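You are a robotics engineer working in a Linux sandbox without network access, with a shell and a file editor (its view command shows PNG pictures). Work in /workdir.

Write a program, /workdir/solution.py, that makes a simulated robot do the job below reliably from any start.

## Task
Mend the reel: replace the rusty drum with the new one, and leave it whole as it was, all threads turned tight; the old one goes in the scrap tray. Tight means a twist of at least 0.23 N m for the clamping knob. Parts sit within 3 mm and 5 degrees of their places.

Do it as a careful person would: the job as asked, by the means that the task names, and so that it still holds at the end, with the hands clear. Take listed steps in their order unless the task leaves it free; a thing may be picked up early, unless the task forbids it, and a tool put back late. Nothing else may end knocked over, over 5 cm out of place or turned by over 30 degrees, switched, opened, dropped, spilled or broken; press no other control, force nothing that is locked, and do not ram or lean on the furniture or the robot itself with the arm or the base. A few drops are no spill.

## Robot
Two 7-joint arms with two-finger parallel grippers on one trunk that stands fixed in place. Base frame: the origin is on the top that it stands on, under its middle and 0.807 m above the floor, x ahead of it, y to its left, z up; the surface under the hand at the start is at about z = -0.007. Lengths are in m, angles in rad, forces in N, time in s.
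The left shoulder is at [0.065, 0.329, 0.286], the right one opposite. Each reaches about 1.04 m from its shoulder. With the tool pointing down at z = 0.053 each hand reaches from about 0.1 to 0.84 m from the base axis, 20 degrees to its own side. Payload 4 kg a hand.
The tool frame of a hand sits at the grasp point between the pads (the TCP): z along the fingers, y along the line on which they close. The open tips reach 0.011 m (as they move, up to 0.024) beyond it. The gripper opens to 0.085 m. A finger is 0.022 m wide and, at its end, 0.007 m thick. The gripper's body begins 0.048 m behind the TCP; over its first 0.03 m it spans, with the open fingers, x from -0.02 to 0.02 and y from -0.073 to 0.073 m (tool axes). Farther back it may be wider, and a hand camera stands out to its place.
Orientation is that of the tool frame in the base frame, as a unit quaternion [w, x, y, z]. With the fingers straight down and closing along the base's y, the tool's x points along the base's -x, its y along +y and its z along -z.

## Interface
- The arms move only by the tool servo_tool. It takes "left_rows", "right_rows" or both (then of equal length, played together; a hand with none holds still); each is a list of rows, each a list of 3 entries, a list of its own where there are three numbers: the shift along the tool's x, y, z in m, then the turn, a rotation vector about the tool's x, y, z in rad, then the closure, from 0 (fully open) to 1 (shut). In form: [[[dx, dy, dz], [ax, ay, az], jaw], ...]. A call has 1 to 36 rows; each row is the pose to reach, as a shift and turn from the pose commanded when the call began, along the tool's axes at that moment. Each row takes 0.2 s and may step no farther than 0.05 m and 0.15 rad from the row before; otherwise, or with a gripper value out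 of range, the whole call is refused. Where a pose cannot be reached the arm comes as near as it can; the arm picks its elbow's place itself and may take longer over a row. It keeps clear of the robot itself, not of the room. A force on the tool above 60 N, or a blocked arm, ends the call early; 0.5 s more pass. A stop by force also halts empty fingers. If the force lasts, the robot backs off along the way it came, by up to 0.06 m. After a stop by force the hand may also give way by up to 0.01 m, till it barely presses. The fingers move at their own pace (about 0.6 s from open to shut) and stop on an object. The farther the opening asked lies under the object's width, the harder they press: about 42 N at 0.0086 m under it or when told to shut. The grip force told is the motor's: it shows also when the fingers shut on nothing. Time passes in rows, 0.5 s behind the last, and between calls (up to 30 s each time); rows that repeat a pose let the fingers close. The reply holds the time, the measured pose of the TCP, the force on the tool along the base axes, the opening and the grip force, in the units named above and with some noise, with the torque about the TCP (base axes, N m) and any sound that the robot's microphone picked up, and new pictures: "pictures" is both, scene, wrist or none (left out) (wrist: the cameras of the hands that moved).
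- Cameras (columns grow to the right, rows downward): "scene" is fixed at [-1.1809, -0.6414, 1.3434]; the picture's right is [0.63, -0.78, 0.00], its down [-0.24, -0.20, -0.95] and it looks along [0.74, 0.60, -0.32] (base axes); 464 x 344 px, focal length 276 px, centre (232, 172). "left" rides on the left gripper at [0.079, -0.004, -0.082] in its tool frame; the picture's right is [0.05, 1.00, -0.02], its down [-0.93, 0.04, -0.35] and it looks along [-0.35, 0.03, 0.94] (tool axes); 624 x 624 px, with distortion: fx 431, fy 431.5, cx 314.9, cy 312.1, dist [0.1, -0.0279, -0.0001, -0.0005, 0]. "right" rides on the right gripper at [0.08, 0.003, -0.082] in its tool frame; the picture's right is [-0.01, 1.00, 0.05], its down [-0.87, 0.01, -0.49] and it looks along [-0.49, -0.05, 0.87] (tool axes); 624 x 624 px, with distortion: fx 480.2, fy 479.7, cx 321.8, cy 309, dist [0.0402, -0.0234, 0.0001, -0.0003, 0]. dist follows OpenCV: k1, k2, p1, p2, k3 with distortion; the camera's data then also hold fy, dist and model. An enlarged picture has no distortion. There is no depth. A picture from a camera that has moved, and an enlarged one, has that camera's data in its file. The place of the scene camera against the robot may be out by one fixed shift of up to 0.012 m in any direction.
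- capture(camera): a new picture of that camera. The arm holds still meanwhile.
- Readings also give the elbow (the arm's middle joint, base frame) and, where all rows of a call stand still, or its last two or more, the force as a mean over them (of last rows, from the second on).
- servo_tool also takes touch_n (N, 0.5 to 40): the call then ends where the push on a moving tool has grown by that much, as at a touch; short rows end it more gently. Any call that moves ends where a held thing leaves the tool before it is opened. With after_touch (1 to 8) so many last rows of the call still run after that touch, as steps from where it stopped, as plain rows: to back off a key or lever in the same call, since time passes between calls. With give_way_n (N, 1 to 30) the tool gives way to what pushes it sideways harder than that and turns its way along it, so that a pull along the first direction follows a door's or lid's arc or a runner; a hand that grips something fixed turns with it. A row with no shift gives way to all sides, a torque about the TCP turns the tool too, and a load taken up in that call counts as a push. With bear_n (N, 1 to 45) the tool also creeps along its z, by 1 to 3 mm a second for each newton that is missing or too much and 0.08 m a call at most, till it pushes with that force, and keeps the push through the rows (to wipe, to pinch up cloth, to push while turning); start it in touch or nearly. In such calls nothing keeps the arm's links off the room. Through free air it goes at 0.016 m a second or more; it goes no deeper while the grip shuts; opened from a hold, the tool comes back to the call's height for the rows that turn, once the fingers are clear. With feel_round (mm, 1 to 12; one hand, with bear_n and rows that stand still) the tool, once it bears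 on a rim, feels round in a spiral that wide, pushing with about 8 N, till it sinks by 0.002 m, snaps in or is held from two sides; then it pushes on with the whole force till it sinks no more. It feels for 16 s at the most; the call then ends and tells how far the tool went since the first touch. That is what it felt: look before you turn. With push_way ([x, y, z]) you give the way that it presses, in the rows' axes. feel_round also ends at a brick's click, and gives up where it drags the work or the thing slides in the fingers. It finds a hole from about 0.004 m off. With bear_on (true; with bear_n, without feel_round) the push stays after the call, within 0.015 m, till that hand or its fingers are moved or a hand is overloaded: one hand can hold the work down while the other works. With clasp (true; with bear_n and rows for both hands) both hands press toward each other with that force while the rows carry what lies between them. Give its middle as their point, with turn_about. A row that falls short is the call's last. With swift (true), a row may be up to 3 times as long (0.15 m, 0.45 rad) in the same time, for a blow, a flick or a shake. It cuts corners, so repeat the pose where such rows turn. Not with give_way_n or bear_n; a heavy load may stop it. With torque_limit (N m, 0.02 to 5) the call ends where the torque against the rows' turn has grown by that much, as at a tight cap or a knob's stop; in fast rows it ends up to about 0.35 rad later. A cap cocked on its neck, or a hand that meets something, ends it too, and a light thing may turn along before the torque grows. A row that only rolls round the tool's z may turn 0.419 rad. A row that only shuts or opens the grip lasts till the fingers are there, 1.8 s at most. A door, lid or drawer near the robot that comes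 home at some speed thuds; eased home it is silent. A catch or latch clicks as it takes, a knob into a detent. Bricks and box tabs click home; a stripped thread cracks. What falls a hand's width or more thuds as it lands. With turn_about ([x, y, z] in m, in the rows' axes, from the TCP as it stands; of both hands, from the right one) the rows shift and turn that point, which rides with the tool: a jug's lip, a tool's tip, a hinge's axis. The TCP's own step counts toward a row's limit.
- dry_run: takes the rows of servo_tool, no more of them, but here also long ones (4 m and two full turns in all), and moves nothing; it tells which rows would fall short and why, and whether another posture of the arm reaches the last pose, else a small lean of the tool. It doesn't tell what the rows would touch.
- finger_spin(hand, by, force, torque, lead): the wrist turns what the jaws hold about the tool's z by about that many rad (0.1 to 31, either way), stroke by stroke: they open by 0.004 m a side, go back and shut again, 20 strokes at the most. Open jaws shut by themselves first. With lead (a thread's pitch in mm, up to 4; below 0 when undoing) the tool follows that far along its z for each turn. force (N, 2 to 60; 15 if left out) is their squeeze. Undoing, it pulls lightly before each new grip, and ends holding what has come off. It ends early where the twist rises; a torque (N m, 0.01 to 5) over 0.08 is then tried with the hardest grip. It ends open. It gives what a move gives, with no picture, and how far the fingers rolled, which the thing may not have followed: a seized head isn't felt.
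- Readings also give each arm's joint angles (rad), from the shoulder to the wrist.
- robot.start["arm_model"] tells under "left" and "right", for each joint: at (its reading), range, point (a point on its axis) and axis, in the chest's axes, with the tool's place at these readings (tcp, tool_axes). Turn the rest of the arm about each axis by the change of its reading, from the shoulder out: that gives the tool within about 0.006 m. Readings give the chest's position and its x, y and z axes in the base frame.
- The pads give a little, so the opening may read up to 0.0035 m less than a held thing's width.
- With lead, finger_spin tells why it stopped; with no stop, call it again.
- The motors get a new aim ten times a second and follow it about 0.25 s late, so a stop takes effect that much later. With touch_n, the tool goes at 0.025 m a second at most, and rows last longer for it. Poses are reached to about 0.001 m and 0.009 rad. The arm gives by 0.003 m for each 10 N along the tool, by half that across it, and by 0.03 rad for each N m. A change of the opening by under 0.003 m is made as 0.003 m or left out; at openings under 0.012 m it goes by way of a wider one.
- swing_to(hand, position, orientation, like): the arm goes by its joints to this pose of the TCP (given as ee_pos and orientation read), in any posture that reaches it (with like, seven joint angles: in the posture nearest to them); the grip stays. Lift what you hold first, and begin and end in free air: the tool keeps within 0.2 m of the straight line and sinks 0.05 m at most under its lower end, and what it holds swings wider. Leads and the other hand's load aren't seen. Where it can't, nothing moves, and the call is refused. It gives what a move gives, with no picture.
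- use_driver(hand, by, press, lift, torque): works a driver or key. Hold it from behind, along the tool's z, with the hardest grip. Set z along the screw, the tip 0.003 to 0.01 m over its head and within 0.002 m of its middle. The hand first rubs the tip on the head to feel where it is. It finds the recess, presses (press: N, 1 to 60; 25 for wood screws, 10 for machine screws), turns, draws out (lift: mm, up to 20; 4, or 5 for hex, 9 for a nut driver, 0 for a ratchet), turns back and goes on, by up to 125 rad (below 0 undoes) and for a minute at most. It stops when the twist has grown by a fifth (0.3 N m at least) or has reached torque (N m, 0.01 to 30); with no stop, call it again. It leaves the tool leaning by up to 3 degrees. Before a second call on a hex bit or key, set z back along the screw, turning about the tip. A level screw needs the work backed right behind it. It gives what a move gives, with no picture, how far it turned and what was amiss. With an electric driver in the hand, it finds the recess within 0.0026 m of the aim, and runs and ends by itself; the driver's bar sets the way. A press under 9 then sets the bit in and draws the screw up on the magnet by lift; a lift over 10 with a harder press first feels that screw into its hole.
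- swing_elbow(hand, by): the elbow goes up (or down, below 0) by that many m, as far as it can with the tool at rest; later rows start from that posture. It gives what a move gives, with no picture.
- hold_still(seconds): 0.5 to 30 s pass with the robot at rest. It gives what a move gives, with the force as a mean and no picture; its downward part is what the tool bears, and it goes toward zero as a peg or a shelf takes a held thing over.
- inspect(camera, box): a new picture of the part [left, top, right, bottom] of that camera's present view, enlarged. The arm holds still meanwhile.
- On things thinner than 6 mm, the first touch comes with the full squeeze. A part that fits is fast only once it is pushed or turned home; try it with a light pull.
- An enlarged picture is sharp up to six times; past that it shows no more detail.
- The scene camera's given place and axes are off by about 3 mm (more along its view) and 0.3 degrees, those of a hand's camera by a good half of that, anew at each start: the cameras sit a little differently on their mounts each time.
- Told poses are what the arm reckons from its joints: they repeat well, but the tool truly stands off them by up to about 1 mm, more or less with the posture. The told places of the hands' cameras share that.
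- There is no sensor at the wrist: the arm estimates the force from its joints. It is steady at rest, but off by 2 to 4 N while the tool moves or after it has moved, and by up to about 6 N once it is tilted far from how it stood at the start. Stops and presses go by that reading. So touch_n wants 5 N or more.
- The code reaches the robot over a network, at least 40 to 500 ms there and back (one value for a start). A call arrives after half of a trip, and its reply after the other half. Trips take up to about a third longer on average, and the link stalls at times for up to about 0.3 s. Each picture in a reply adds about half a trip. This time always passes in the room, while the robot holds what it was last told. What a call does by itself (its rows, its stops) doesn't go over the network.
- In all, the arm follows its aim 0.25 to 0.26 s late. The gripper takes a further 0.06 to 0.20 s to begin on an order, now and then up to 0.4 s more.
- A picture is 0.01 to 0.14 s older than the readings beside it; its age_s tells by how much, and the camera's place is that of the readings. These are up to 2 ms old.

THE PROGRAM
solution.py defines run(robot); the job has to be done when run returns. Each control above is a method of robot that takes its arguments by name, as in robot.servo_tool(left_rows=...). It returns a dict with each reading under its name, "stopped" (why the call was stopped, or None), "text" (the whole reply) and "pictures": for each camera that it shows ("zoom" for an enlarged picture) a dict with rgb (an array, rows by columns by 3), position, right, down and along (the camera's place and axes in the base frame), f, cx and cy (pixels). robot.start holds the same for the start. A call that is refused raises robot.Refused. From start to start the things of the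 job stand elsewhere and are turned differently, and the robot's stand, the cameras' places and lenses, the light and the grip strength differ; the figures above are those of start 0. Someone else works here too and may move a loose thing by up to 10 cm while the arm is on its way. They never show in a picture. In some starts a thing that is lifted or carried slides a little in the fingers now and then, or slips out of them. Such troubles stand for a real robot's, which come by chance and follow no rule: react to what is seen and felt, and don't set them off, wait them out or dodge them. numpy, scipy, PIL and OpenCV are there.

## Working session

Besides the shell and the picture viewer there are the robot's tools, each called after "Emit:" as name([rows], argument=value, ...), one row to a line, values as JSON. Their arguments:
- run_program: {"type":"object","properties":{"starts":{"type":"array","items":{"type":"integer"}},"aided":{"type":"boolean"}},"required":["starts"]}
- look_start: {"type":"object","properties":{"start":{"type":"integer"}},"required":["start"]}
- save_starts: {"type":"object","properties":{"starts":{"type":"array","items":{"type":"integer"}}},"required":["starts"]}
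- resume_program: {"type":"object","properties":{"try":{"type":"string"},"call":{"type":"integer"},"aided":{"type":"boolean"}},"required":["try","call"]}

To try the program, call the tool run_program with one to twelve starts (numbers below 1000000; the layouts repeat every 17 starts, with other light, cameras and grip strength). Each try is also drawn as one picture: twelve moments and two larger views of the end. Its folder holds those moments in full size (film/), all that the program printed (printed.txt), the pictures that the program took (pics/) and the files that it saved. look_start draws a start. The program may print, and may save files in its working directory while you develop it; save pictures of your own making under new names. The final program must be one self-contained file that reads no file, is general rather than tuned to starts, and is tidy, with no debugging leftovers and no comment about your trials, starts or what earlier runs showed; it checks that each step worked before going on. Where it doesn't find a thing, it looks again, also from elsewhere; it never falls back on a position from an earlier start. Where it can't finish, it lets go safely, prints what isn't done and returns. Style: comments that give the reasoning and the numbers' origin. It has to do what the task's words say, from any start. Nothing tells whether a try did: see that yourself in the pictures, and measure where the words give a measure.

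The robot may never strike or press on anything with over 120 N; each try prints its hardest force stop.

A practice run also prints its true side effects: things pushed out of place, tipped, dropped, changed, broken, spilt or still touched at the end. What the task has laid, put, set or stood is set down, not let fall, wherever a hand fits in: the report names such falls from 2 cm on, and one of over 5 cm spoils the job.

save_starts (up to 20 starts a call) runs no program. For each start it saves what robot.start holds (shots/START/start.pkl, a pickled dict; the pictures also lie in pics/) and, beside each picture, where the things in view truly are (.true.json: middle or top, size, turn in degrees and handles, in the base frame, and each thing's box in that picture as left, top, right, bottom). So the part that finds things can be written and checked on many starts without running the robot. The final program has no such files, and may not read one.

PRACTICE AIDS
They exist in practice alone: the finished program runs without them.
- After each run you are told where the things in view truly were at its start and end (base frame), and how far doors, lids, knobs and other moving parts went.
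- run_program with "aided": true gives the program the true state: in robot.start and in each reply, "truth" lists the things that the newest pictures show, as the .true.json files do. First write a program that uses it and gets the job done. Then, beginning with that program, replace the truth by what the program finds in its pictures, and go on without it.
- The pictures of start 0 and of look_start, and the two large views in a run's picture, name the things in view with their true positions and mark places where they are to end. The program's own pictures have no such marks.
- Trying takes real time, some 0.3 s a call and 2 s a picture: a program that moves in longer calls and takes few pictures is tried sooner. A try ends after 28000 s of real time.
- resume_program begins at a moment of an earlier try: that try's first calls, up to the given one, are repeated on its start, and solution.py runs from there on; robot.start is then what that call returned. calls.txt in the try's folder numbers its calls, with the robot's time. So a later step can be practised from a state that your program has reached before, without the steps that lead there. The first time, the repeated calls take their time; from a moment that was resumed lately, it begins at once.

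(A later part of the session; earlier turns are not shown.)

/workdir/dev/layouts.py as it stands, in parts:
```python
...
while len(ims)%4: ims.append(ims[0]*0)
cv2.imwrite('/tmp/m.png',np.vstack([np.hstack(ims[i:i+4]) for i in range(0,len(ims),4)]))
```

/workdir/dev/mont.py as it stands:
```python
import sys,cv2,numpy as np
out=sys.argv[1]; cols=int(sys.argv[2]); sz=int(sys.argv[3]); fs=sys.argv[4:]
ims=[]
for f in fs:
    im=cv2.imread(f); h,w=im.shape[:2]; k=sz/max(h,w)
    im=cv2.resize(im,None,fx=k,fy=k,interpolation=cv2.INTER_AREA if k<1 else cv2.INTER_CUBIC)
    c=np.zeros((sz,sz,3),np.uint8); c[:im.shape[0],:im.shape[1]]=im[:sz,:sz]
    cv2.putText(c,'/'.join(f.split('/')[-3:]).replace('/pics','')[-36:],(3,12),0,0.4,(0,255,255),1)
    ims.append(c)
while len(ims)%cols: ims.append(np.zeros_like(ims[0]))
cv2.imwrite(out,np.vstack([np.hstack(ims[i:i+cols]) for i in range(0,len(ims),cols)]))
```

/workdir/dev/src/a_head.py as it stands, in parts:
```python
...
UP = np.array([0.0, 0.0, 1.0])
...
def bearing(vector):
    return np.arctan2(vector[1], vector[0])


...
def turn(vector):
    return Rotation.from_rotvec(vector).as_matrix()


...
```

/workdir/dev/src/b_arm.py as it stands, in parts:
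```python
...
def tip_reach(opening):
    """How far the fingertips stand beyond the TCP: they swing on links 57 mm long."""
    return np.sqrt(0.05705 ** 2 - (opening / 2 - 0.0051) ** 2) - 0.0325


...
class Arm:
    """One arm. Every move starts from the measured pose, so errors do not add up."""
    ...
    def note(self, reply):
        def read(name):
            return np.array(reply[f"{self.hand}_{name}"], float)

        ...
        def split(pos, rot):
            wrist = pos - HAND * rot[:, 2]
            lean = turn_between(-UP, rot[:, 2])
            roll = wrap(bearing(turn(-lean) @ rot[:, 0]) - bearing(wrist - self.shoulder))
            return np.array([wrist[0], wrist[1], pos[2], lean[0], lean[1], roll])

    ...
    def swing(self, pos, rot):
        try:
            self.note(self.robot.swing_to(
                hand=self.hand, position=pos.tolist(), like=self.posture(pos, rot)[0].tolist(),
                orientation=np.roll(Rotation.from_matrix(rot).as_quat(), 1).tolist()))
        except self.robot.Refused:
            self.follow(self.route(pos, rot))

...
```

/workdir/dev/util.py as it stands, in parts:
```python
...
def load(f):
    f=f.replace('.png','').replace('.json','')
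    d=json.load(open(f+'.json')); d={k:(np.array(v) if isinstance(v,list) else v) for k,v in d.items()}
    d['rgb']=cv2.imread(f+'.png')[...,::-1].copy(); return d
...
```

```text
truly, at the end (base frame, m): reel frame middle [0.25, -0.054, 0.034], turned -55.0 degrees; new drum middle [0.25, -0.242, 0.015], turned -163.0 degrees; strap spool middle [0.25, -0.054, 0.035], turned -55.0 degrees; side plate middle [0.25, -0.054, 0.053], turned -55.0 degrees; clamping knob middle [0.25, -0.054, 0.064], turned -180.0 degrees; reel scrap top [0.239, 0.249, 0.004], turned -85.0 degrees; receipt pad middle [0.15, -0.659, 0.002], turned -93.0 degrees; calculator seven key middle [0.184, -0.797, 0.023], slid to -0.0 (shut 0.0, open 0.002); calculator four key middle [0.155, -0.796, 0.02], slid to -0.0 (shut 0.0, open 0.002); calculator one key middle [0.126, -0.795, 0.017], slid to -0.0 (shut 0.0, open 0.002); calculator clear key middle [0.097, -0.794, 0.014], slid to -0.0 (shut 0.0, open 0.002); calculator eight key middle [0.182, -0.827, 0.023], slid to -0.0 (shut 0.0, open 0.002); calculator five key middle [0.153, -0.826, 0.02], slid to -0.0 (shut 0.0, open 0.002); postal scale tare button middle [0.365, -0.749, 0.027], slid to -0.0 (shut 0.0, open 0.002); calculator two key middle [0.125, -0.825, 0.017], slid to -0.0 (shut 0.0, open 0.002); calculator zero key middle [0.096, -0.824, 0.014], slid to -0.0 (shut 0.0, open 0.002)
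truly, parts that move: punch lever turns from 0 (shut) to 60 (open) degrees: -0 at the start, -0 to -0 on the way, -0 at the end; postage label printer print button slides from 0 (shut) to 2 (open) mm: -0 at the start, -0 to -0 on the way, -0 at the end; label roll lid turns from 0 (shut) to 100 (open) degrees: -0 at the start, -0 to -0 on the way, -0 at the end; punch waste drawer slides from 0 (shut) to 113 (open) mm: 0 at the start, 0 to 0 on the way, 0 at the end; calculator four key slides from 0 (shut) to 2 (open) mm: -0 at the start, -0 to -0 on the way, -0 at the end; calculator one key slides from 0 (shut) to 2 (open) mm: -0 at the start, -0 to -0 on the way, -0 at the end; calculator clear key slides from 0 (shut) to 2 (open) mm: -0 at the start, -0 to -0 on the way, -0 at the end; calculator seven key slides from 0 (shut) to 2 (open) mm: -0 at the start, -0 to -0 on the way, -0 at the end
left [ 0.25  -0.054  0.13 ]
left [ 0.25  -0.242  0.11 ]
calls 44 pictures 13

start 13: the program ran to its end; ended at 129 s after 42 calls; force stops 0; side effects: none; picture: runs/021_start13/film.png
truly, at the start (base frame, m): reel frame middle [0.287, 0.272, 0.027], turned -135.0 degrees; new drum middle [0.267, -0.012, 0.008], turned 144.0 degrees; strap spool middle [0.287, 0.272, 0.028], turned -135.0 degrees; side plate middle [0.287, 0.272, 0.046], turned -135.0 degrees; reel leaflet middle [0.61, 0.19, 0.26], turned -103.0 degrees; reel parts board middle [0.276, -0.059, 0.001], turned -89.0 degrees; punch lever middle [0.693, 0.637, 0.274], turned to -0.0 degrees (shut 0.0, open 60.0); postage label printer print button middle [0.546, -0.185, 0.087], slid to -0.0 (shut 0.0, open 0.002); leaflet riser middle [0.592, 0.195, 0.06], turned -103.0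 degrees; label roll lid middle [0.625, -0.165, 0.09], turned to -0.0 degrees (shut 0.0, open 100.0); scrap tray middle [0.272, 0.496, 0.007], turned -91.0 degrees; postage label printer middle [0.579, -0.161, 0.039], turned -96.0 degrees; punch waste drawer middle [0.6, 0.646, 0.005], slid to 0.0 (shut 0.0, open 0.117); punch pins middle [0.703, 0.636, 0.068], slid to -0.0 (shut 0.0, open 0.015); heavy hole punch middle [0.635, 0.643, 0.044], turned -96.0 degrees
truly, at the end (base frame, m): reel frame middle [0.287, 0.272, 0.027], turned -135.0 degrees; new drum middle [0.267, -0.012, 0.008], turned 144.0 degrees; strap spool middle [0.287, 0.272, 0.028], turned -135.0 degrees; side plate middle [0.287, 0.272, 0.046], turned -135.0 degrees; rusty drum middle [0.287, 0.272, 0.004], turned -135.0 degrees; calculator minus key middle [0.183, -0.581, 0.01], slid to -0.0 (shut 0.0, open 0.002); calculator times key middle [0.212, -0.581, 0.013], slid to -0.0 (shut 0.0, open 0.002); calculator three key middle [0.183, -0.551, 0.01], slid to -0.0 (shut 0.0, open 0.002); calculator six key middle [0.212, -0.551, 0.013], slid to -0.0 (shut 0.0, open 0.002); calculator plus key middle [0.154, -0.58, 0.007], slid to -0.0 (shut 0.0, open 0.002); calculator divide key middle [0.241, -0.582, 0.016], slid to -0.0 (shut 0.0, open 0.002); calculator equals key middle [0.155, -0.55, 0.007], slid to -0.0 (shut 0.0, open 0.002); calculator nine key middle [0.241, -0.552, 0.016], slid to -0.0 (shut 0.0, open 0.002); calculator two key middle [0.184, -0.521, 0.01], slid to -0.0 (shut 0.0, open 0.002); calculator five key middle [0.213, -0.521, 0.013], slid to -0.0 (shut 0.0, open 0.002); calculator zero key middle [0.155, -0.52, 0.007], slid to -0.0 (shut 0.0, open 0.002)
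truly, parts that move: punch lever turns from 0 (shut) to 60 (open) degrees: -0 at the start, -0 to -0 on the way, -0 at the end; postage label printer print button slides from 0 (shut) to 2 (open) mm: -0 at the start, -0 to -0 on the way, -0 at the end; label roll lid turns from 0 (shut) to 100 (open) degrees: -0 at the start, -0 to -0 on the way, -0 at the end; punch waste drawer slides from 0 (shut) to 117 (open) mm: 0 at the start, 0 to 0 on the way, 0 at the end; punch pins slides from 0 (shut) to 15 (open) mm: -0 at the start, -0 to -0 on the way, -0 at the end; top left bench drawer slides from 0 (shut) to 450 (open) mm: 0 at the start, 0 to 0 on the way, 0 at the end; postal scale tare button slides from 0 (shut) to 2 (open) mm: -0 at the start, -0 to -0 on the way, -0 at the end; calculator one key slides from 0 (shut) to 2 (open) mm: -0 at the start, -0 to -0 on the way, -0 at the end
right [0.287 0.272 0.13 ]
left [ 0.267 -0.012  0.11 ]
calls 42 pictures 13

start 16: the program ran to its end; ended at 137 s after 41 calls; force stops 0; side effects: none; picture: runs/021_start16/film.png
truly, at the start (base frame, m): reel frame middle [0.253, 0.221, 0.026], turned -92.0 degrees; new drum middle [0.315, 0.038, 0.008], turned 115.0 degrees; strap spool middle [0.253, 0.221, 0.027], turned -92.0 degrees; side plate middle [0.253, 0.221, 0.045], turned -92.0 degrees; clamping knob middle [0.253, 0.221, 0.055], turned -134.0 degrees; reel scrap top [0.272, 0.441, -0.004], turned -97.0 degrees; punch lever middle [0.633, 0.639, 0.261], turned to -0.0 degrees (shut 0.0, open 60.0); reel leaflet middle [0.569, 0.17, 0.26], turned -96.0 degrees; leaflet riser middle [0.55, 0.172, 0.06], turned -96.0 degrees; reel parts board middle [0.299, -0.035, 0.001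], turned -96.0 degrees; postage label printer print button middle [0.52, -0.188, 0.088], slid to -0.0 (shut 0.0, open 0.002); punch pins middle [0.643, 0.638, 0.064], slid to -0.0 (shut 0.0, open 0.014); punch waste drawer middle [0.544, 0.645, 0.004], slid to 0.0 (shut 0.0, open 0.112); label roll lid middle [0.6, -0.166, 0.092], turned to -0.0 degrees (shut 0.0, open 100.0); heavy hole punch middle [0.578, 0.642, 0.041], turned -94.0 degrees; scrap tray middle [0.272, 0.441, 0.006], turned -97.0 degrees
truly, at the end (base frame, m): reel frame middle [0.253, 0.221, 0.026], turned -92.0 degrees; new drum middle [0.315, 0.038, 0.008], turned 115.0 degrees; strap spool middle [0.253, 0.221, 0.027], turned -92.0 degrees; side plate middle [0.253, 0.221, 0.045], turned -92.0 degrees; clamping knob middle [0.253, 0.221, 0.055], turned -134.0 degrees; reel scrap top [0.272, 0.441, -0.004], turned -97.0 degrees; calculator six key middle [0.202, -0.567, 0.013], slid to -0.0 (shut 0.0, open 0.002); calculator three key middle [0.173, -0.567, 0.01], slid to -0.0 (shut 0.0, open 0.002); calculator times key middle [0.202, -0.597, 0.013], slid to -0.0 (shut 0.0, open 0.002); calculator five key middle [0.202, -0.537, 0.013], slid to -0.0 (shut 0.0, open 0.002); calculator nine key middle [0.231, -0.567, 0.016], slid to -0.0 (shut 0.0, open 0.002); calculator minus key middle [0.173, -0.597, 0.01], slid to -0.0 (shut 0.0, open 0.002); calculator two key middle [0.173, -0.537, 0.01], slid to -0.0 (shut 0.0, open 0.002); calculator divide key middle [0.231, -0.597, 0.016], slid to -0.0 (shut 0.0, open 0.002); calculator eight key middle [0.231, -0.537, 0.016], slid to -0.0 (shut 0.0, open 0.002); calculator equals key middle [0.144, -0.567, 0.007], slid to -0.0 (shut 0.0, open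 0.002)
truly, parts that move: punch lever turns from 0 (shut) to 60 (open) degrees: -0 at the start, -0 to -0 on the way, -0 at the end; postage label printer print button slides from 0 (shut) to 2 (open) mm: -0 at the start, -0 to -0 on the way, -0 at the end; punch pins slides from 0 (shut) to 14 (open) mm: -0 at the start, -0 to -0 on the way, -0 at the end; punch waste drawer slides from 0 (shut) to 112 (open) mm: 0 at the start, 0 to 0 on the way, 0 at the end; label roll lid turns from 0 (shut) to 100 (open) degrees: -0 at the start, -0 to -0 on the way, -0 at the end; calculator seven key slides from 0 (shut) to 2 (open) mm: -0 at the start, -0 to -0 on the way, -0 at the end; calculator four key slides from 0 (shut) to 2 (open) mm: -0 at the start, -0 to -0 on the way, -0 at the end; postal scale tare button slides from 0 (shut) to 2 (open) mm: -0 at the start, -0 to -0 on the way, -0 at the end
right [0.253 0.221 0.13 ]
right [0.315 0.038 0.11 ]
calls 41 pictures 13
```

```bash
cd /workdir; cat > dev/src/c_shapes.py <<'E'

# ---------------------------------------------------------------- shapes

def ring(radius, x=0.0, y=0.0, sides=None):
    """A regular outline whose sides touch the circle, the first one square to x."""
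    sides = sides or int(np.clip(radius / 0.0003, 16, 72))
    angles = (np.arange(sides) + 0.5) * 2 * np.pi / sides
    return [x, y] + radius / np.cos(np.pi / sides) * np.stack([np.cos(angles), np.sin(angles)], 1)


def oblong(length, width, x=0.0, y=0.0):
    return [x, y] + np.array([[1, 1], [-1, 1], [-1, -1], [1, -1]]) * [length / 2, width / 2]


class Shape:
    """Upright convex solids (outline, bottom, top) and marks (outline, height) on their faces."""

    def __init__(self, solids, marks=(), spacing=0.002):
        self.solids, self.faces = solids, []
        edges = []

        def edge(start, end, *sides):
            count = max(1, round(np.linalg.norm(end - start) / spacing))
            along = (end - start) / np.linalg.norm(end - start)
            edges.extend([start + (end - start) * (i + 0.5) / count, along, *(sides or (UP, -UP))]
                         for i in range(count))

        for outline, bottom, top in solids:
            sides = np.roll(outline, -1, 0) - outline
            normals = np.c_[sides[:, 1], -sides[:, 0], 0 * sides[:, 0]] / np.hypot(*sides.T)[:, None]
            self.faces.append((np.r_[normals, [UP, -UP]], np.r_[(normals[:, :2] * outline).sum(1), top, -bottom]))
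            for i, corner in enumerate(outline):
                edge(np.r_[corner, bottom], np.r_[corner, top], normals[i - 1], normals[i])
        rims = [(outline, height) for outline, *heights in solids for height in heights]
        for outline, height in rims + list(marks):
            for start, end in zip(outline, np.roll(outline, -1, 0)):
                edge(np.r_[start, height], np.r_[end, height])
        self.points, self.tangents, self.one_side, self.other_side = np.array(edges).transpose(1, 0, 2)

    def outlined(self, eye):
        """Which edge points draw a line: all rims, but upright edges only on the silhouette."""
        rays = eye - self.points
        return (rays * self.one_side).sum(1) * (rays * self.other_side).sum(1) < 0

    def hides(self, points, eye):
        """Which points have a solid between them and the eye, by clipping the rays face by face."""
        hidden = np.zeros(len(points), bool)
        for normals, offsets in self.faces:
            room = offsets - 0.0001 - points @ normals.T
            rate = (eye - points) @ normals.T + 1e-12
            enter = np.where(rate < 0, room / rate, 0).max(1)
            hidden |= np.maximum(enter, 0) < np.where(rate > 0, room / rate, 1).min(1)
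        return hidden


class Body:
    """A shape with its pose and size; pos is the middle of its underside."""

    def __init__(self, shape, pos, rot, scale=1.0):
        self.shape, self.pos, self.rot, self.scale = shape, np.array(pos, float), rot, scale
        self.match = 0.0

    @property
    def yaw(self):
        return bearing(self.rot[:, 0])

    @property
    def tilt(self):
        return np.arccos(np.clip(self.rot[2, 2], -1, 1))

    def world(self, points):
        return self.pos + self.scale * np.asarray(points) @ self.rot.T

    def local(self, points):
        return (points - self.pos) @ self.rot / self.scale

    def changed(self, change):
        """This body shifted, turned and grown by seven numbers."""
        return Body(self.shape, self.pos + change[:3], turn(change[3:6]) @ self.rot, self.scale + change[6])


def hand_shape(opening):
    """The gripper in tool axes: pads, the links behind them, the housing, and last the camera."""
    tip, half = tip_reach(opening), opening / 2
    solids = []
    for side in (1, -1):
        solids += [(oblong(0.023, 0.009, y=side * (half + 0.004)), tip - 0.02, tip),
                   (oblong(0.023, 0.016, y=side * (half + 0.0075)), tip - 0.042, tip - 0.02),
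                   (oblong(0.038, 0.03, y=side * (half + 0.015)), -0.08, tip - 0.042)]
    solids += [(oblong(0.04, 0.13), -0.1, tip - 0.062), (oblong(0.076, 0.086), -0.2, -0.07),
               (oblong(0.07, 0.05, x=0.07), -0.125, -0.072)]
    return Shape(solids, spacing=0.012)

E
cat > dev/src/d_view.py <<'E'

# ---------------------------------------------------------------- seeing

# Relative changes of red, green and blue as brightness and two tints. The tints count more:
# shadows and glare change the brightness, but only another material changes the tint much.
TINTS = np.array([[1 / 3, 1 / 3, 1 / 3], [1.2, -1.2, 0], [0.7, 0.7, -1.4]], np.float32).T


class View:
    """The picture that an arm's last reply holds, with the hand as it then stood."""

    def __init__(self, arm):
        self.arm = arm
        self.picture = arm.reply["pictures"][arm.hand]
        self.hand = Body(Shape(hand_shape(arm.width).solids[:-1], spacing=1), arm.pos, arm.rot)
        self.rgb = cv2.GaussianBlur(np.asarray(self.picture["rgb"], np.float32), (0, 0), 0.7)

    def camera(self, change=0):
        """The camera's place and axes, corrected for how it truly sits on its mount."""
        error = self.arm.mount_error + change
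        axes = np.array([self.picture[name] for name in ("right", "down", "along")]).T
        return self.picture["position"] + self.hand.rot @ error[:3], turn(self.hand.rot @ error[3:]) @ axes

    def project(self, points, change=0):
        eye, axes = self.camera(change)
        seen = (points - eye) @ axes
        x, y = np.clip(seen[:, :2] / np.maximum(seen[:, 2:], 1e-6), -1, 1).T
        k1, k2, p1, p2, k3 = self.picture.get("dist", np.zeros(5))
        square = x * x + y * y
        stretch = 1 + square * (k1 + square * (k2 + square * k3)) + 2 * (p1 * y + p2 * x)
        focal = self.picture["f"]
        return np.stack([(x * stretch + p2 * square) * focal + self.picture["cx"],
                         (y * stretch + p1 * square) * self.picture.get("fy", focal) + self.picture["cy"]], 1)

    def shows(self, points, bodies=()):
        """Which points lie in the picture and behind neither the hand nor one of these bodies."""
        pixels, eye = self.project(points), self.camera()[0]
        shown = ((pixels > 3) & (pixels < np.array(self.rgb.shape[1::-1]) - 4)).all(1)
        for body in (self.hand, *bodies):
            shown[shown] = ~body.shape.hides(body.local(points[shown]), body.local(eye))
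        return shown

    def sample(self, pixels):
        return cv2.remap(self.rgb, pixels.astype(np.float32), None, cv2.INTER_CUBIC,
                         borderMode=cv2.BORDER_REPLICATE)

    def edges_near(self, body, others, reach):
        """For the body's edge points in view: the best edge of the picture within reach (pixels).

        Gives the points, the edges' normals, the edges' pixels and their clearness from 0 to 1.
        """
        shape = body.shape
        drawn = shape.outlined(body.local(self.camera()[0]))
        drawn[drawn] = self.shows(body.world(shape.points[drawn]), (body, *others))
        points = shape.points[drawn]
        pixels = self.project(body.world(points))
        if not drawn.any():
            return points, pixels, pixels, np.zeros(0)
        along = self.project(body.world(points + 1e-4 * shape.tangents[drawn])) - pixels
        along /= np.linalg.norm(along, axis=1, keepdims=True) + 1e-12
        normals = along[:, ::-1] * [1, -1]
        steps = np.arange(-reach - 1, reach + 1.1, 0.5)
        across = pixels[:, None] + steps[:, None] * normals[:, None]
        lines = [self.sample(across + aside * along[:, None]) for aside in (-1.5, 0, 1.5)]
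        profile = sum(lines) / 3
        light = profile.mean(1, keepdims=True) + 25
        strength = np.linalg.norm((profile[:, 2:] - profile[:, :-2]) / light @ TINTS, axis=2)
        # An edge that crosses the model's at a slant is some other edge.
        strength -= np.linalg.norm((lines[2] - lines[0])[:, 1:-1] / light @ TINTS, axis=2) / 3
        before, here, after = strength[:, :-2], strength[:, 1:-1], strength[:, 2:]
        clear = np.where((here >= before) & (here > after) & (here > 0), here ** 2 / (here ** 2 + 0.035 ** 2), 0)
        best = np.arange(len(points)), (clear * np.exp(-(steps[2:-2] / reach) ** 2)).argmax(1)
        bend = np.minimum(before[best] - 2 * here[best] + after[best], -1e-6)
        offset = steps[2:-2][best[1]] + np.clip(0.25 * (before[best] - after[best]) / bend, -0.25, 0.25)
        return points, normals, pixels + offset[:, None] * normals, clear[best]


def fit(body, views, doubt, others=(), reaches=(10, 10, 6, 4, 3, 2, 2)):
    """Lay the body's edges on the pictures' edges by reweighted least squares.

    doubt says how far off each may be: shift (3), turn (3), size, and the shift (3) and turn (3)
    of the camera on its mount; what is zero or left out stays. The new body's match is the share
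    of its edges in view that the pictures bear out.
    """
    doubt = np.r_[doubt, np.zeros(13 - len(doubt))]
    free = np.diag(doubt)[doubt > 0]
    state = np.zeros(len(free))
    for reach in reaches:
        change = state @ free
        found = [view.edges_near(body.changed(change), others, reach) for view in views]
        clear = np.concatenate([edges[3] for edges in found])

        def misses(change):
            moved = body.changed(change)
            return np.concatenate([((view.project(moved.world(points), change[7:]) - pixels) * normals).sum(1)
                                   for view, (points, normals, pixels, _) in zip(views, found)])

        miss = misses(change)
        slope = np.stack([(misses(change + 0.01 * way) - miss) / 0.01 for way in free], 1)
        for _ in range(4):
            # Neighbouring points err alike, so each counts as if it were 1.5 pixels unsure.
            weight = clear / (1 + (miss / (0.45 * reach)) ** 2) ** 2 / 1.5 ** 2
            step = -np.linalg.solve(slope.T @ (weight[:, None] * slope) + np.eye(len(free)),
                                    slope.T @ (weight * miss) + state)
            state, miss = state + step, miss + slope @ step
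    fitted = body.changed(state @ free)
    fitted.match = (clear * np.exp(-(miss / 1.5) ** 2)).sum() / max(len(miss), 30)
    fitted.mount_change = (state @ free)[7:]
    return fitted

E
cat > dev/vdev.py <<'E'
import sys, glob, json, pickle, types, os
src = ''.join(open(f).read() for f in sorted(glob.glob('/workdir/dev/src/*.py')))
open('/tmp/sol_all.py','w').write(src)
exec(compile(src, '/tmp/sol_all.py', 'exec'))
np.set_printoptions(precision=4, suppress=True, linewidth=200)
class FakeRobot:
    def __init__(s, start): s.start = start
def old_views(run, names, start=1):
    st = pickle.load(open(f'/workdir/shots/{start}/start.pkl', 'rb')); a = Arm(FakeRobot(st), 'right')
    p0 = st['pictures']['right']; ax0 = np.array([p0[k] for k in ('right', 'down', 'along')]).T
    M = a.rot.T @ ax0; t = a.rot.T @ (np.array(p0['position']) - a.pos); out = []
    for n in names:
        w = 0.085
        if isinstance(n, tuple): n, w = n
        f = glob.glob(f'/workdir/runs/{run}/pics/{n:03d}_*.png')[0]; p = json.load(open(f[:-4] + '.json')); p['rgb'] = cv2.imread(f)[..., ::-1].copy()
        ax = np.array([p[k] for k in ('right', 'down', 'along')]).T
        a.rot = ax @ M.T; a.pos = np.array(p['position']) - a.rot @ t; a.width = w; a.reply = {'pictures': {'right': p}}; v = View(a); v.name = str(n); out.append(v)
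    return out
def run_views(run):
    d = f'/workdir/runs/{run}'; log = pickle.load(open(d + '/log.pkl', 'rb'))
    files = sorted([f for f in glob.glob(d + '/pics/*.png') if not os.path.basename(f).startswith('000')], key=lambda f: int(os.path.basename(f).split('_')[0]))
    rs = [r for r in log if r['pictures']]; files = files[len(files) - len(rs):]
    first = [r for r in log if 'left_ee_pos' in r][0]
    arms = {h: Arm(FakeRobot(first), h) for h in ('left', 'right')}; out = []; T = {}
    for r, f in zip(rs, files):
        h = list(r['pictures'])[0]; assert h in f
        r['pictures'][h]['rgb'] = cv2.imread(f)[..., ::-1].copy(); arms[h].note(r); v = View(arms[h]); v.name = str(r['call'][0]); v.truth = {x['name']: x for x in r.get('truth') or []}; T.update(v.truth); out.append(v)
    return out, T
def draw(view, bodies, others=(), k=2, crop=True, hand=False):
    im = cv2.resize(np.ascontiguousarray(view.picture['rgb'][..., ::-1]), None, fx=k, fy=k, interpolation=cv2.INTER_CUBIC); allp = []
    im = (255 * (im / 255.) ** 0.8).astype(np.uint8)
    for b in bodies:
        pts, nrm, pix, clear = view.edges_near(b, [o for o in list(bodies) + list(others) if o is not b], 2)
        if not len(pts): continue
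        q = view.project(b.world(pts)); allp.append(q)
        for p, e, c in zip(q, pix, clear):
            good = c > 0.4 and np.linalg.norm(p - e) < 1.2
            cv2.circle(im, tuple(np.round(((p + 0.5) * k - 0.5) * 16).astype(int)), 16, (0, 255, 0) if good else (0, 0, 255), -1, cv2.LINE_AA, 4)
    if hand:
        for p in view.project(view.hand.world(Shape(view.hand.shape.solids, spacing=0.001).points)): cv2.circle(im, tuple(np.round((p + 0.5) * k).astype(int)), 1, (255, 255, 0), -1)
    if crop and allp:
        q = np.concatenate(allp) * k; lo = np.maximum(q.min(0) - 30, 0).astype(int); hi = (q.max(0) + 30).astype(int); im = im[lo[1]:hi[1], lo[0]:hi[0]]
    im = im.copy(); cv2.putText(im, getattr(view, 'name', ''), (3, 14), 0, 0.55, (0, 255, 255), 1)
    return im
def sheet(ims, cols, size, out='/tmp/m.png'):
    size = (size, size) if np.isscalar(size) else size; cs = []
    for im in ims:
        if im.ndim == 2: im = np.dstack([im] * 3)
        k = min(size[0] / im.shape[1], size[1] / im.shape[0]); im = cv2.resize(im, None, fx=k, fy=k, interpolation=cv2.INTER_AREA if k < 1 else cv2.INTER_LINEAR)
        c = np.zeros((size[1], size[0], 3), np.uint8); c[:im.shape[0], :im.shape[1]] = im[:size[1], :size[0]]; cs.append(c)
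    while len(cs) % cols: cs.append(cs[0] * 0)
    cv2.imwrite(out, np.vstack([np.hstack(cs[i:i + cols]) for i in range(0, len(cs), cols)]))
E
cat > dev/geo.py <<'E'
from vdev import *
G = dict(L=162, W=99, T=3.5, dx=73, dy=41.5, dr=2.8, px=58, pt=8, pw=44, ph=51.6, pr=2.8, pz=58, ar=4, az=69,
  Dr=25.7, Dh=15.3, Dhole=4.6, Dring=22.5, Sr=45, Sf=2, St=19, Ss=42, Hr=14.3, Hh=32.3, Shole=4.6, Pl=141, Pw=47.6, Pt=2.8, Phole=4.6, Ppin=4.2)
def shapes(G):
    g = types.SimpleNamespace(**{k: v / 1000 for k, v in G.items()})
    frame = Shape([(oblong(g.L, g.W), 0, g.T), (ring(g.ar, sides=16), g.T, g.az)] + [s for x in (-g.px, g.px) for s in ((oblong(g.pt, g.pw, x), g.T, g.ph), (ring(g.pr, x, sides=16), g.ph, g.pz))], [(ring(g.dr, i * g.dx, j * g.dy, 16), g.T) for i in (1, -1) for j in (1, -1)])
    drum = Shape([(ring(g.Dr, sides=72), 0, g.Dh)], [(ring(g.Dhole, sides=16), g.Dh), (ring(g.Dring, sides=72), g.Dh)])
    spool = Shape([(ring(g.Sr), 0, g.Sf), (ring(g.Ss), g.Sf, g.St - g.Sf), (ring(g.Sr), g.St - g.Sf, g.St), (ring(g.Hr, sides=48), g.St, g.Hh)], [(ring(g.Shole, sides=16), g.Hh)])
    plate = Shape([(oblong(g.Pl, g.Pw), 0, g.Pt)], [(ring(g.Phole, sides=16), g.Pt)] + [(ring(g.Ppin, x, sides=16), g.Pt) for x in (-g.px, g.px)])
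    return dict(frame=frame, drum=drum, spool=spool, plate=plate), dict(frame=0, drum=g.T, spool=g.T + g.Dh, plate=g.ph)
if __name__ == '__main__':
    S, Z = shapes(G); ims = []
    for names, parts in (((184, 186, 188, 190, 192), ['frame']), ((156, 158, 160, 162, 164), ['frame', 'drum']), ((128, 130, 132, 134, 137), ['frame', 'drum', 'spool']), ((100, 102, 104, 106, 108), ['frame', 'drum', 'spool', 'plate'])):
        V = old_views('011_start1', names)
        B = [Body(S[p], [0.2187, -0.0548, -0.0003 + Z[p]], turn(UP * np.radians(-107))) for p in parts]
        for it in range(2):
            f = fit(B[0], V, [.003] * 3 + [0, 0, .05, 0] + [.002, .002, 0] + [.004] * 3, B[1:]); V[0].arm.mount_error += f.mount_change
        print(f.pos, np.degrees(f.yaw), f.match, V[0].arm.mount_error)
        B = [Body(S[p], f.pos + Z[p] * UP, f.rot) for p in parts]
        ims += [draw(V[2], B), draw(V[4], B)]
    sheet(ims, 4, (490, 600))
E
cd dev; time python geo.py
```

```text
[ 0.2183 -0.0551  0.0003] -107.60708477823506 0.4491380929657862 [ 0.0003 -0.0005  0.     -0.0012  0.0017 -0.0005]
[ 0.2183 -0.0555  0.0007] -107.73654647814807 0.4269697902600901 [ 0.0002 -0.0002  0.     -0.0007  0.0011  0.002 ]
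[ 0.2184 -0.0552  0.0004] -107.7126211806781 0.3825540234923577 [-0.0004 -0.0003  0.     -0.001   0.004   0.0035]
[ 0.2183 -0.055   0.0001] -107.49672470584305 0.4994196677250956 [-0.0005 -0.0003  0.      0.0001  0.0067 -0.0025]
real	0m3.267s
user	0m3.218s
sys	0m0.181s
```

View /tmp/m.png

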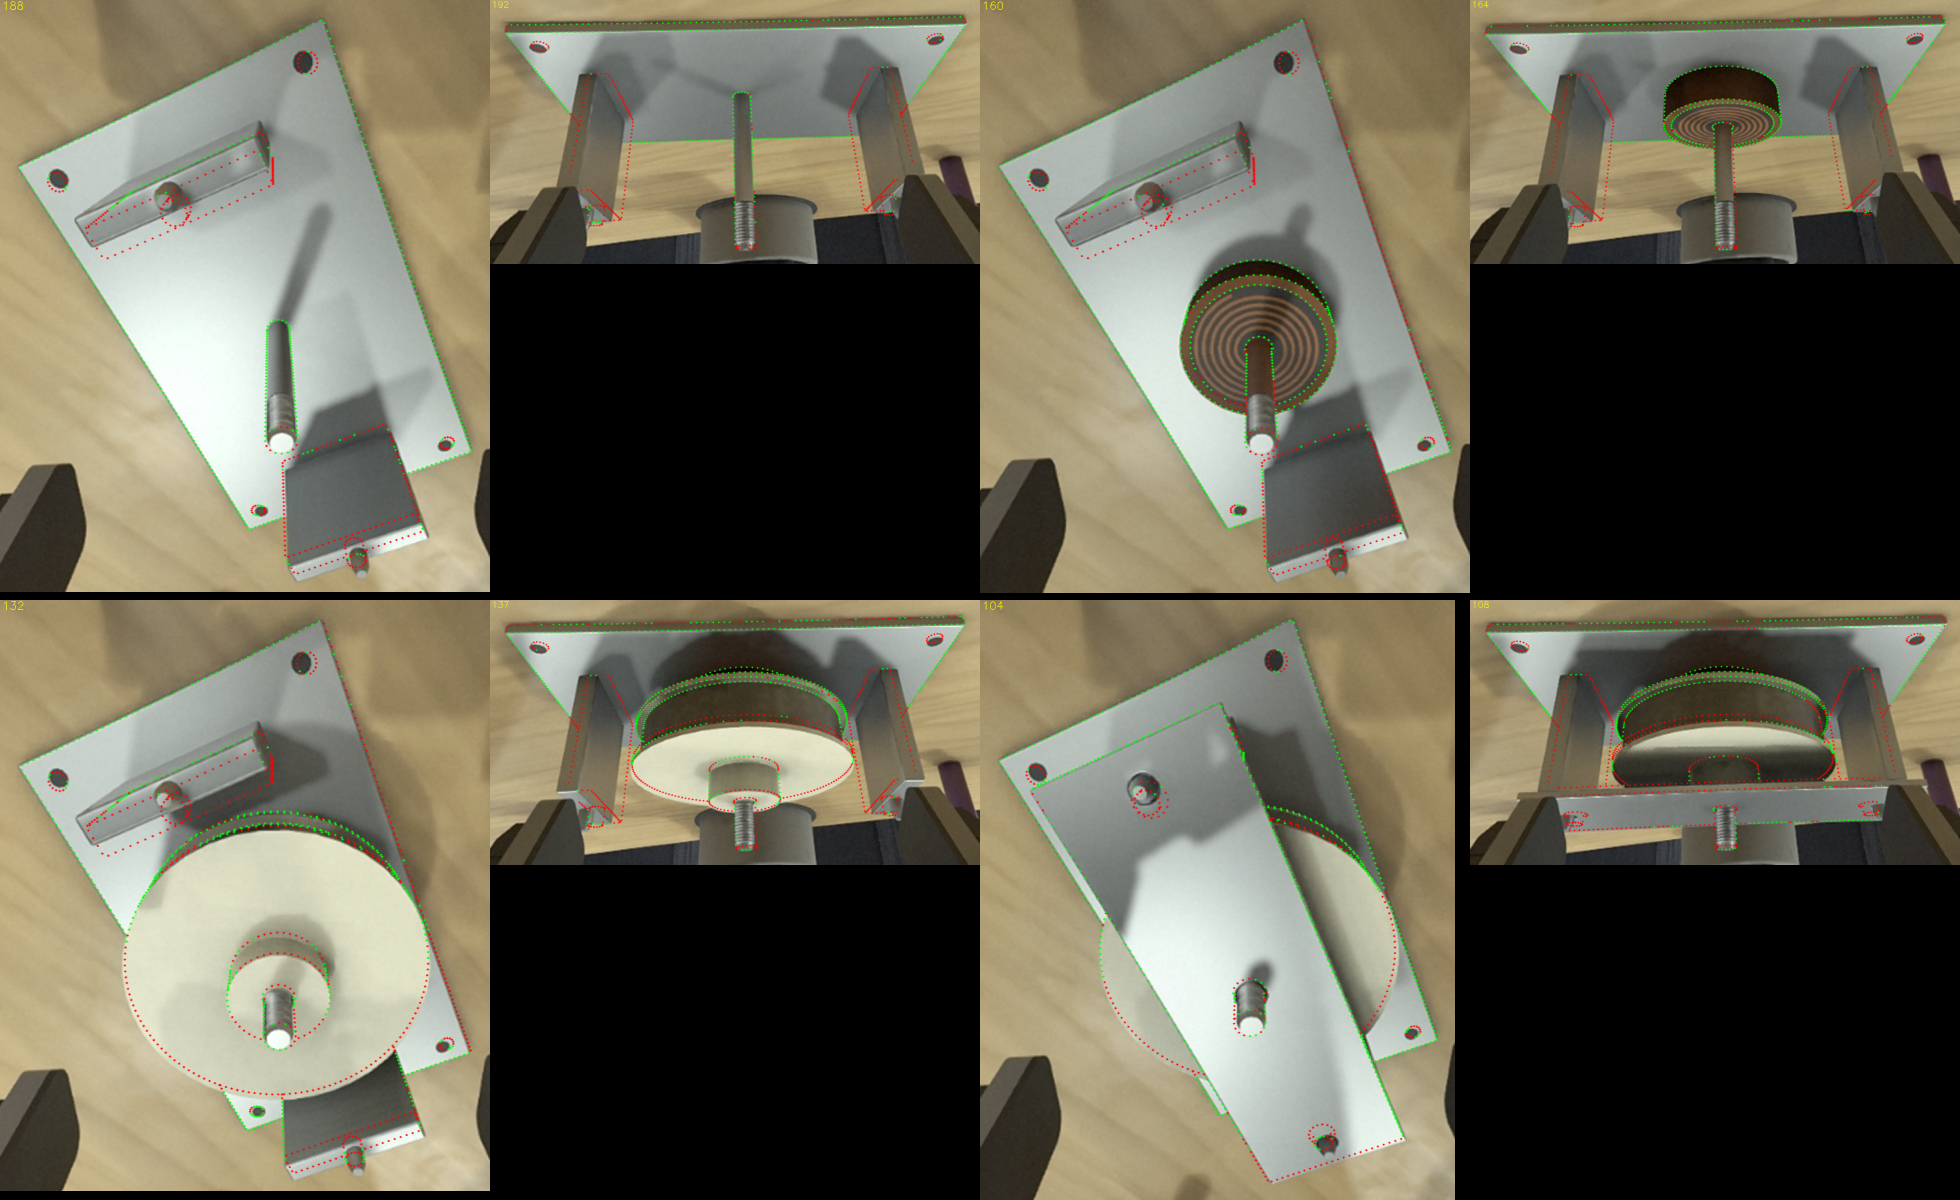

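```bash
cd /workdir; for r in 004 006 012 013 014; do echo $r $(ls runs/${r}_start1/pics | grep png | sed 's/_right.png//' | tr '\n' ' '); done; python dev/mont.py /tmp/m.png 8 245 $(ls runs/004_start1/pics/*.png | grep -v 000_) $(ls runs/006_start1/pics/*.png | head -4) runs/012_start1/pics/*.png runs/013_start1/pics/*.png runs/014_start1/pics/*.png
```

```text
004 000_left.png 000 000_scene.png 004 006 009 012 014 017 019 021 024 026 029 031 035 036_zoom.png 038 041 044 047 050 053 056
006 057 059 066 088 090 092 094 095_zoom.png 101 103 105 110 114 116 118 120 121_zoom.png 127 129 131 137 140 142 144 146 147_zoom.png 153 155 157 163 166 168 170 172 173_zoom.png 178
012 199 205 209 213 217 219 224 227 232 234 238 242
013 251 258 263 267 275 282 286
014 284 294 302 306 313 319 327 333 340 346 354 360 367 372 380 393 398
```

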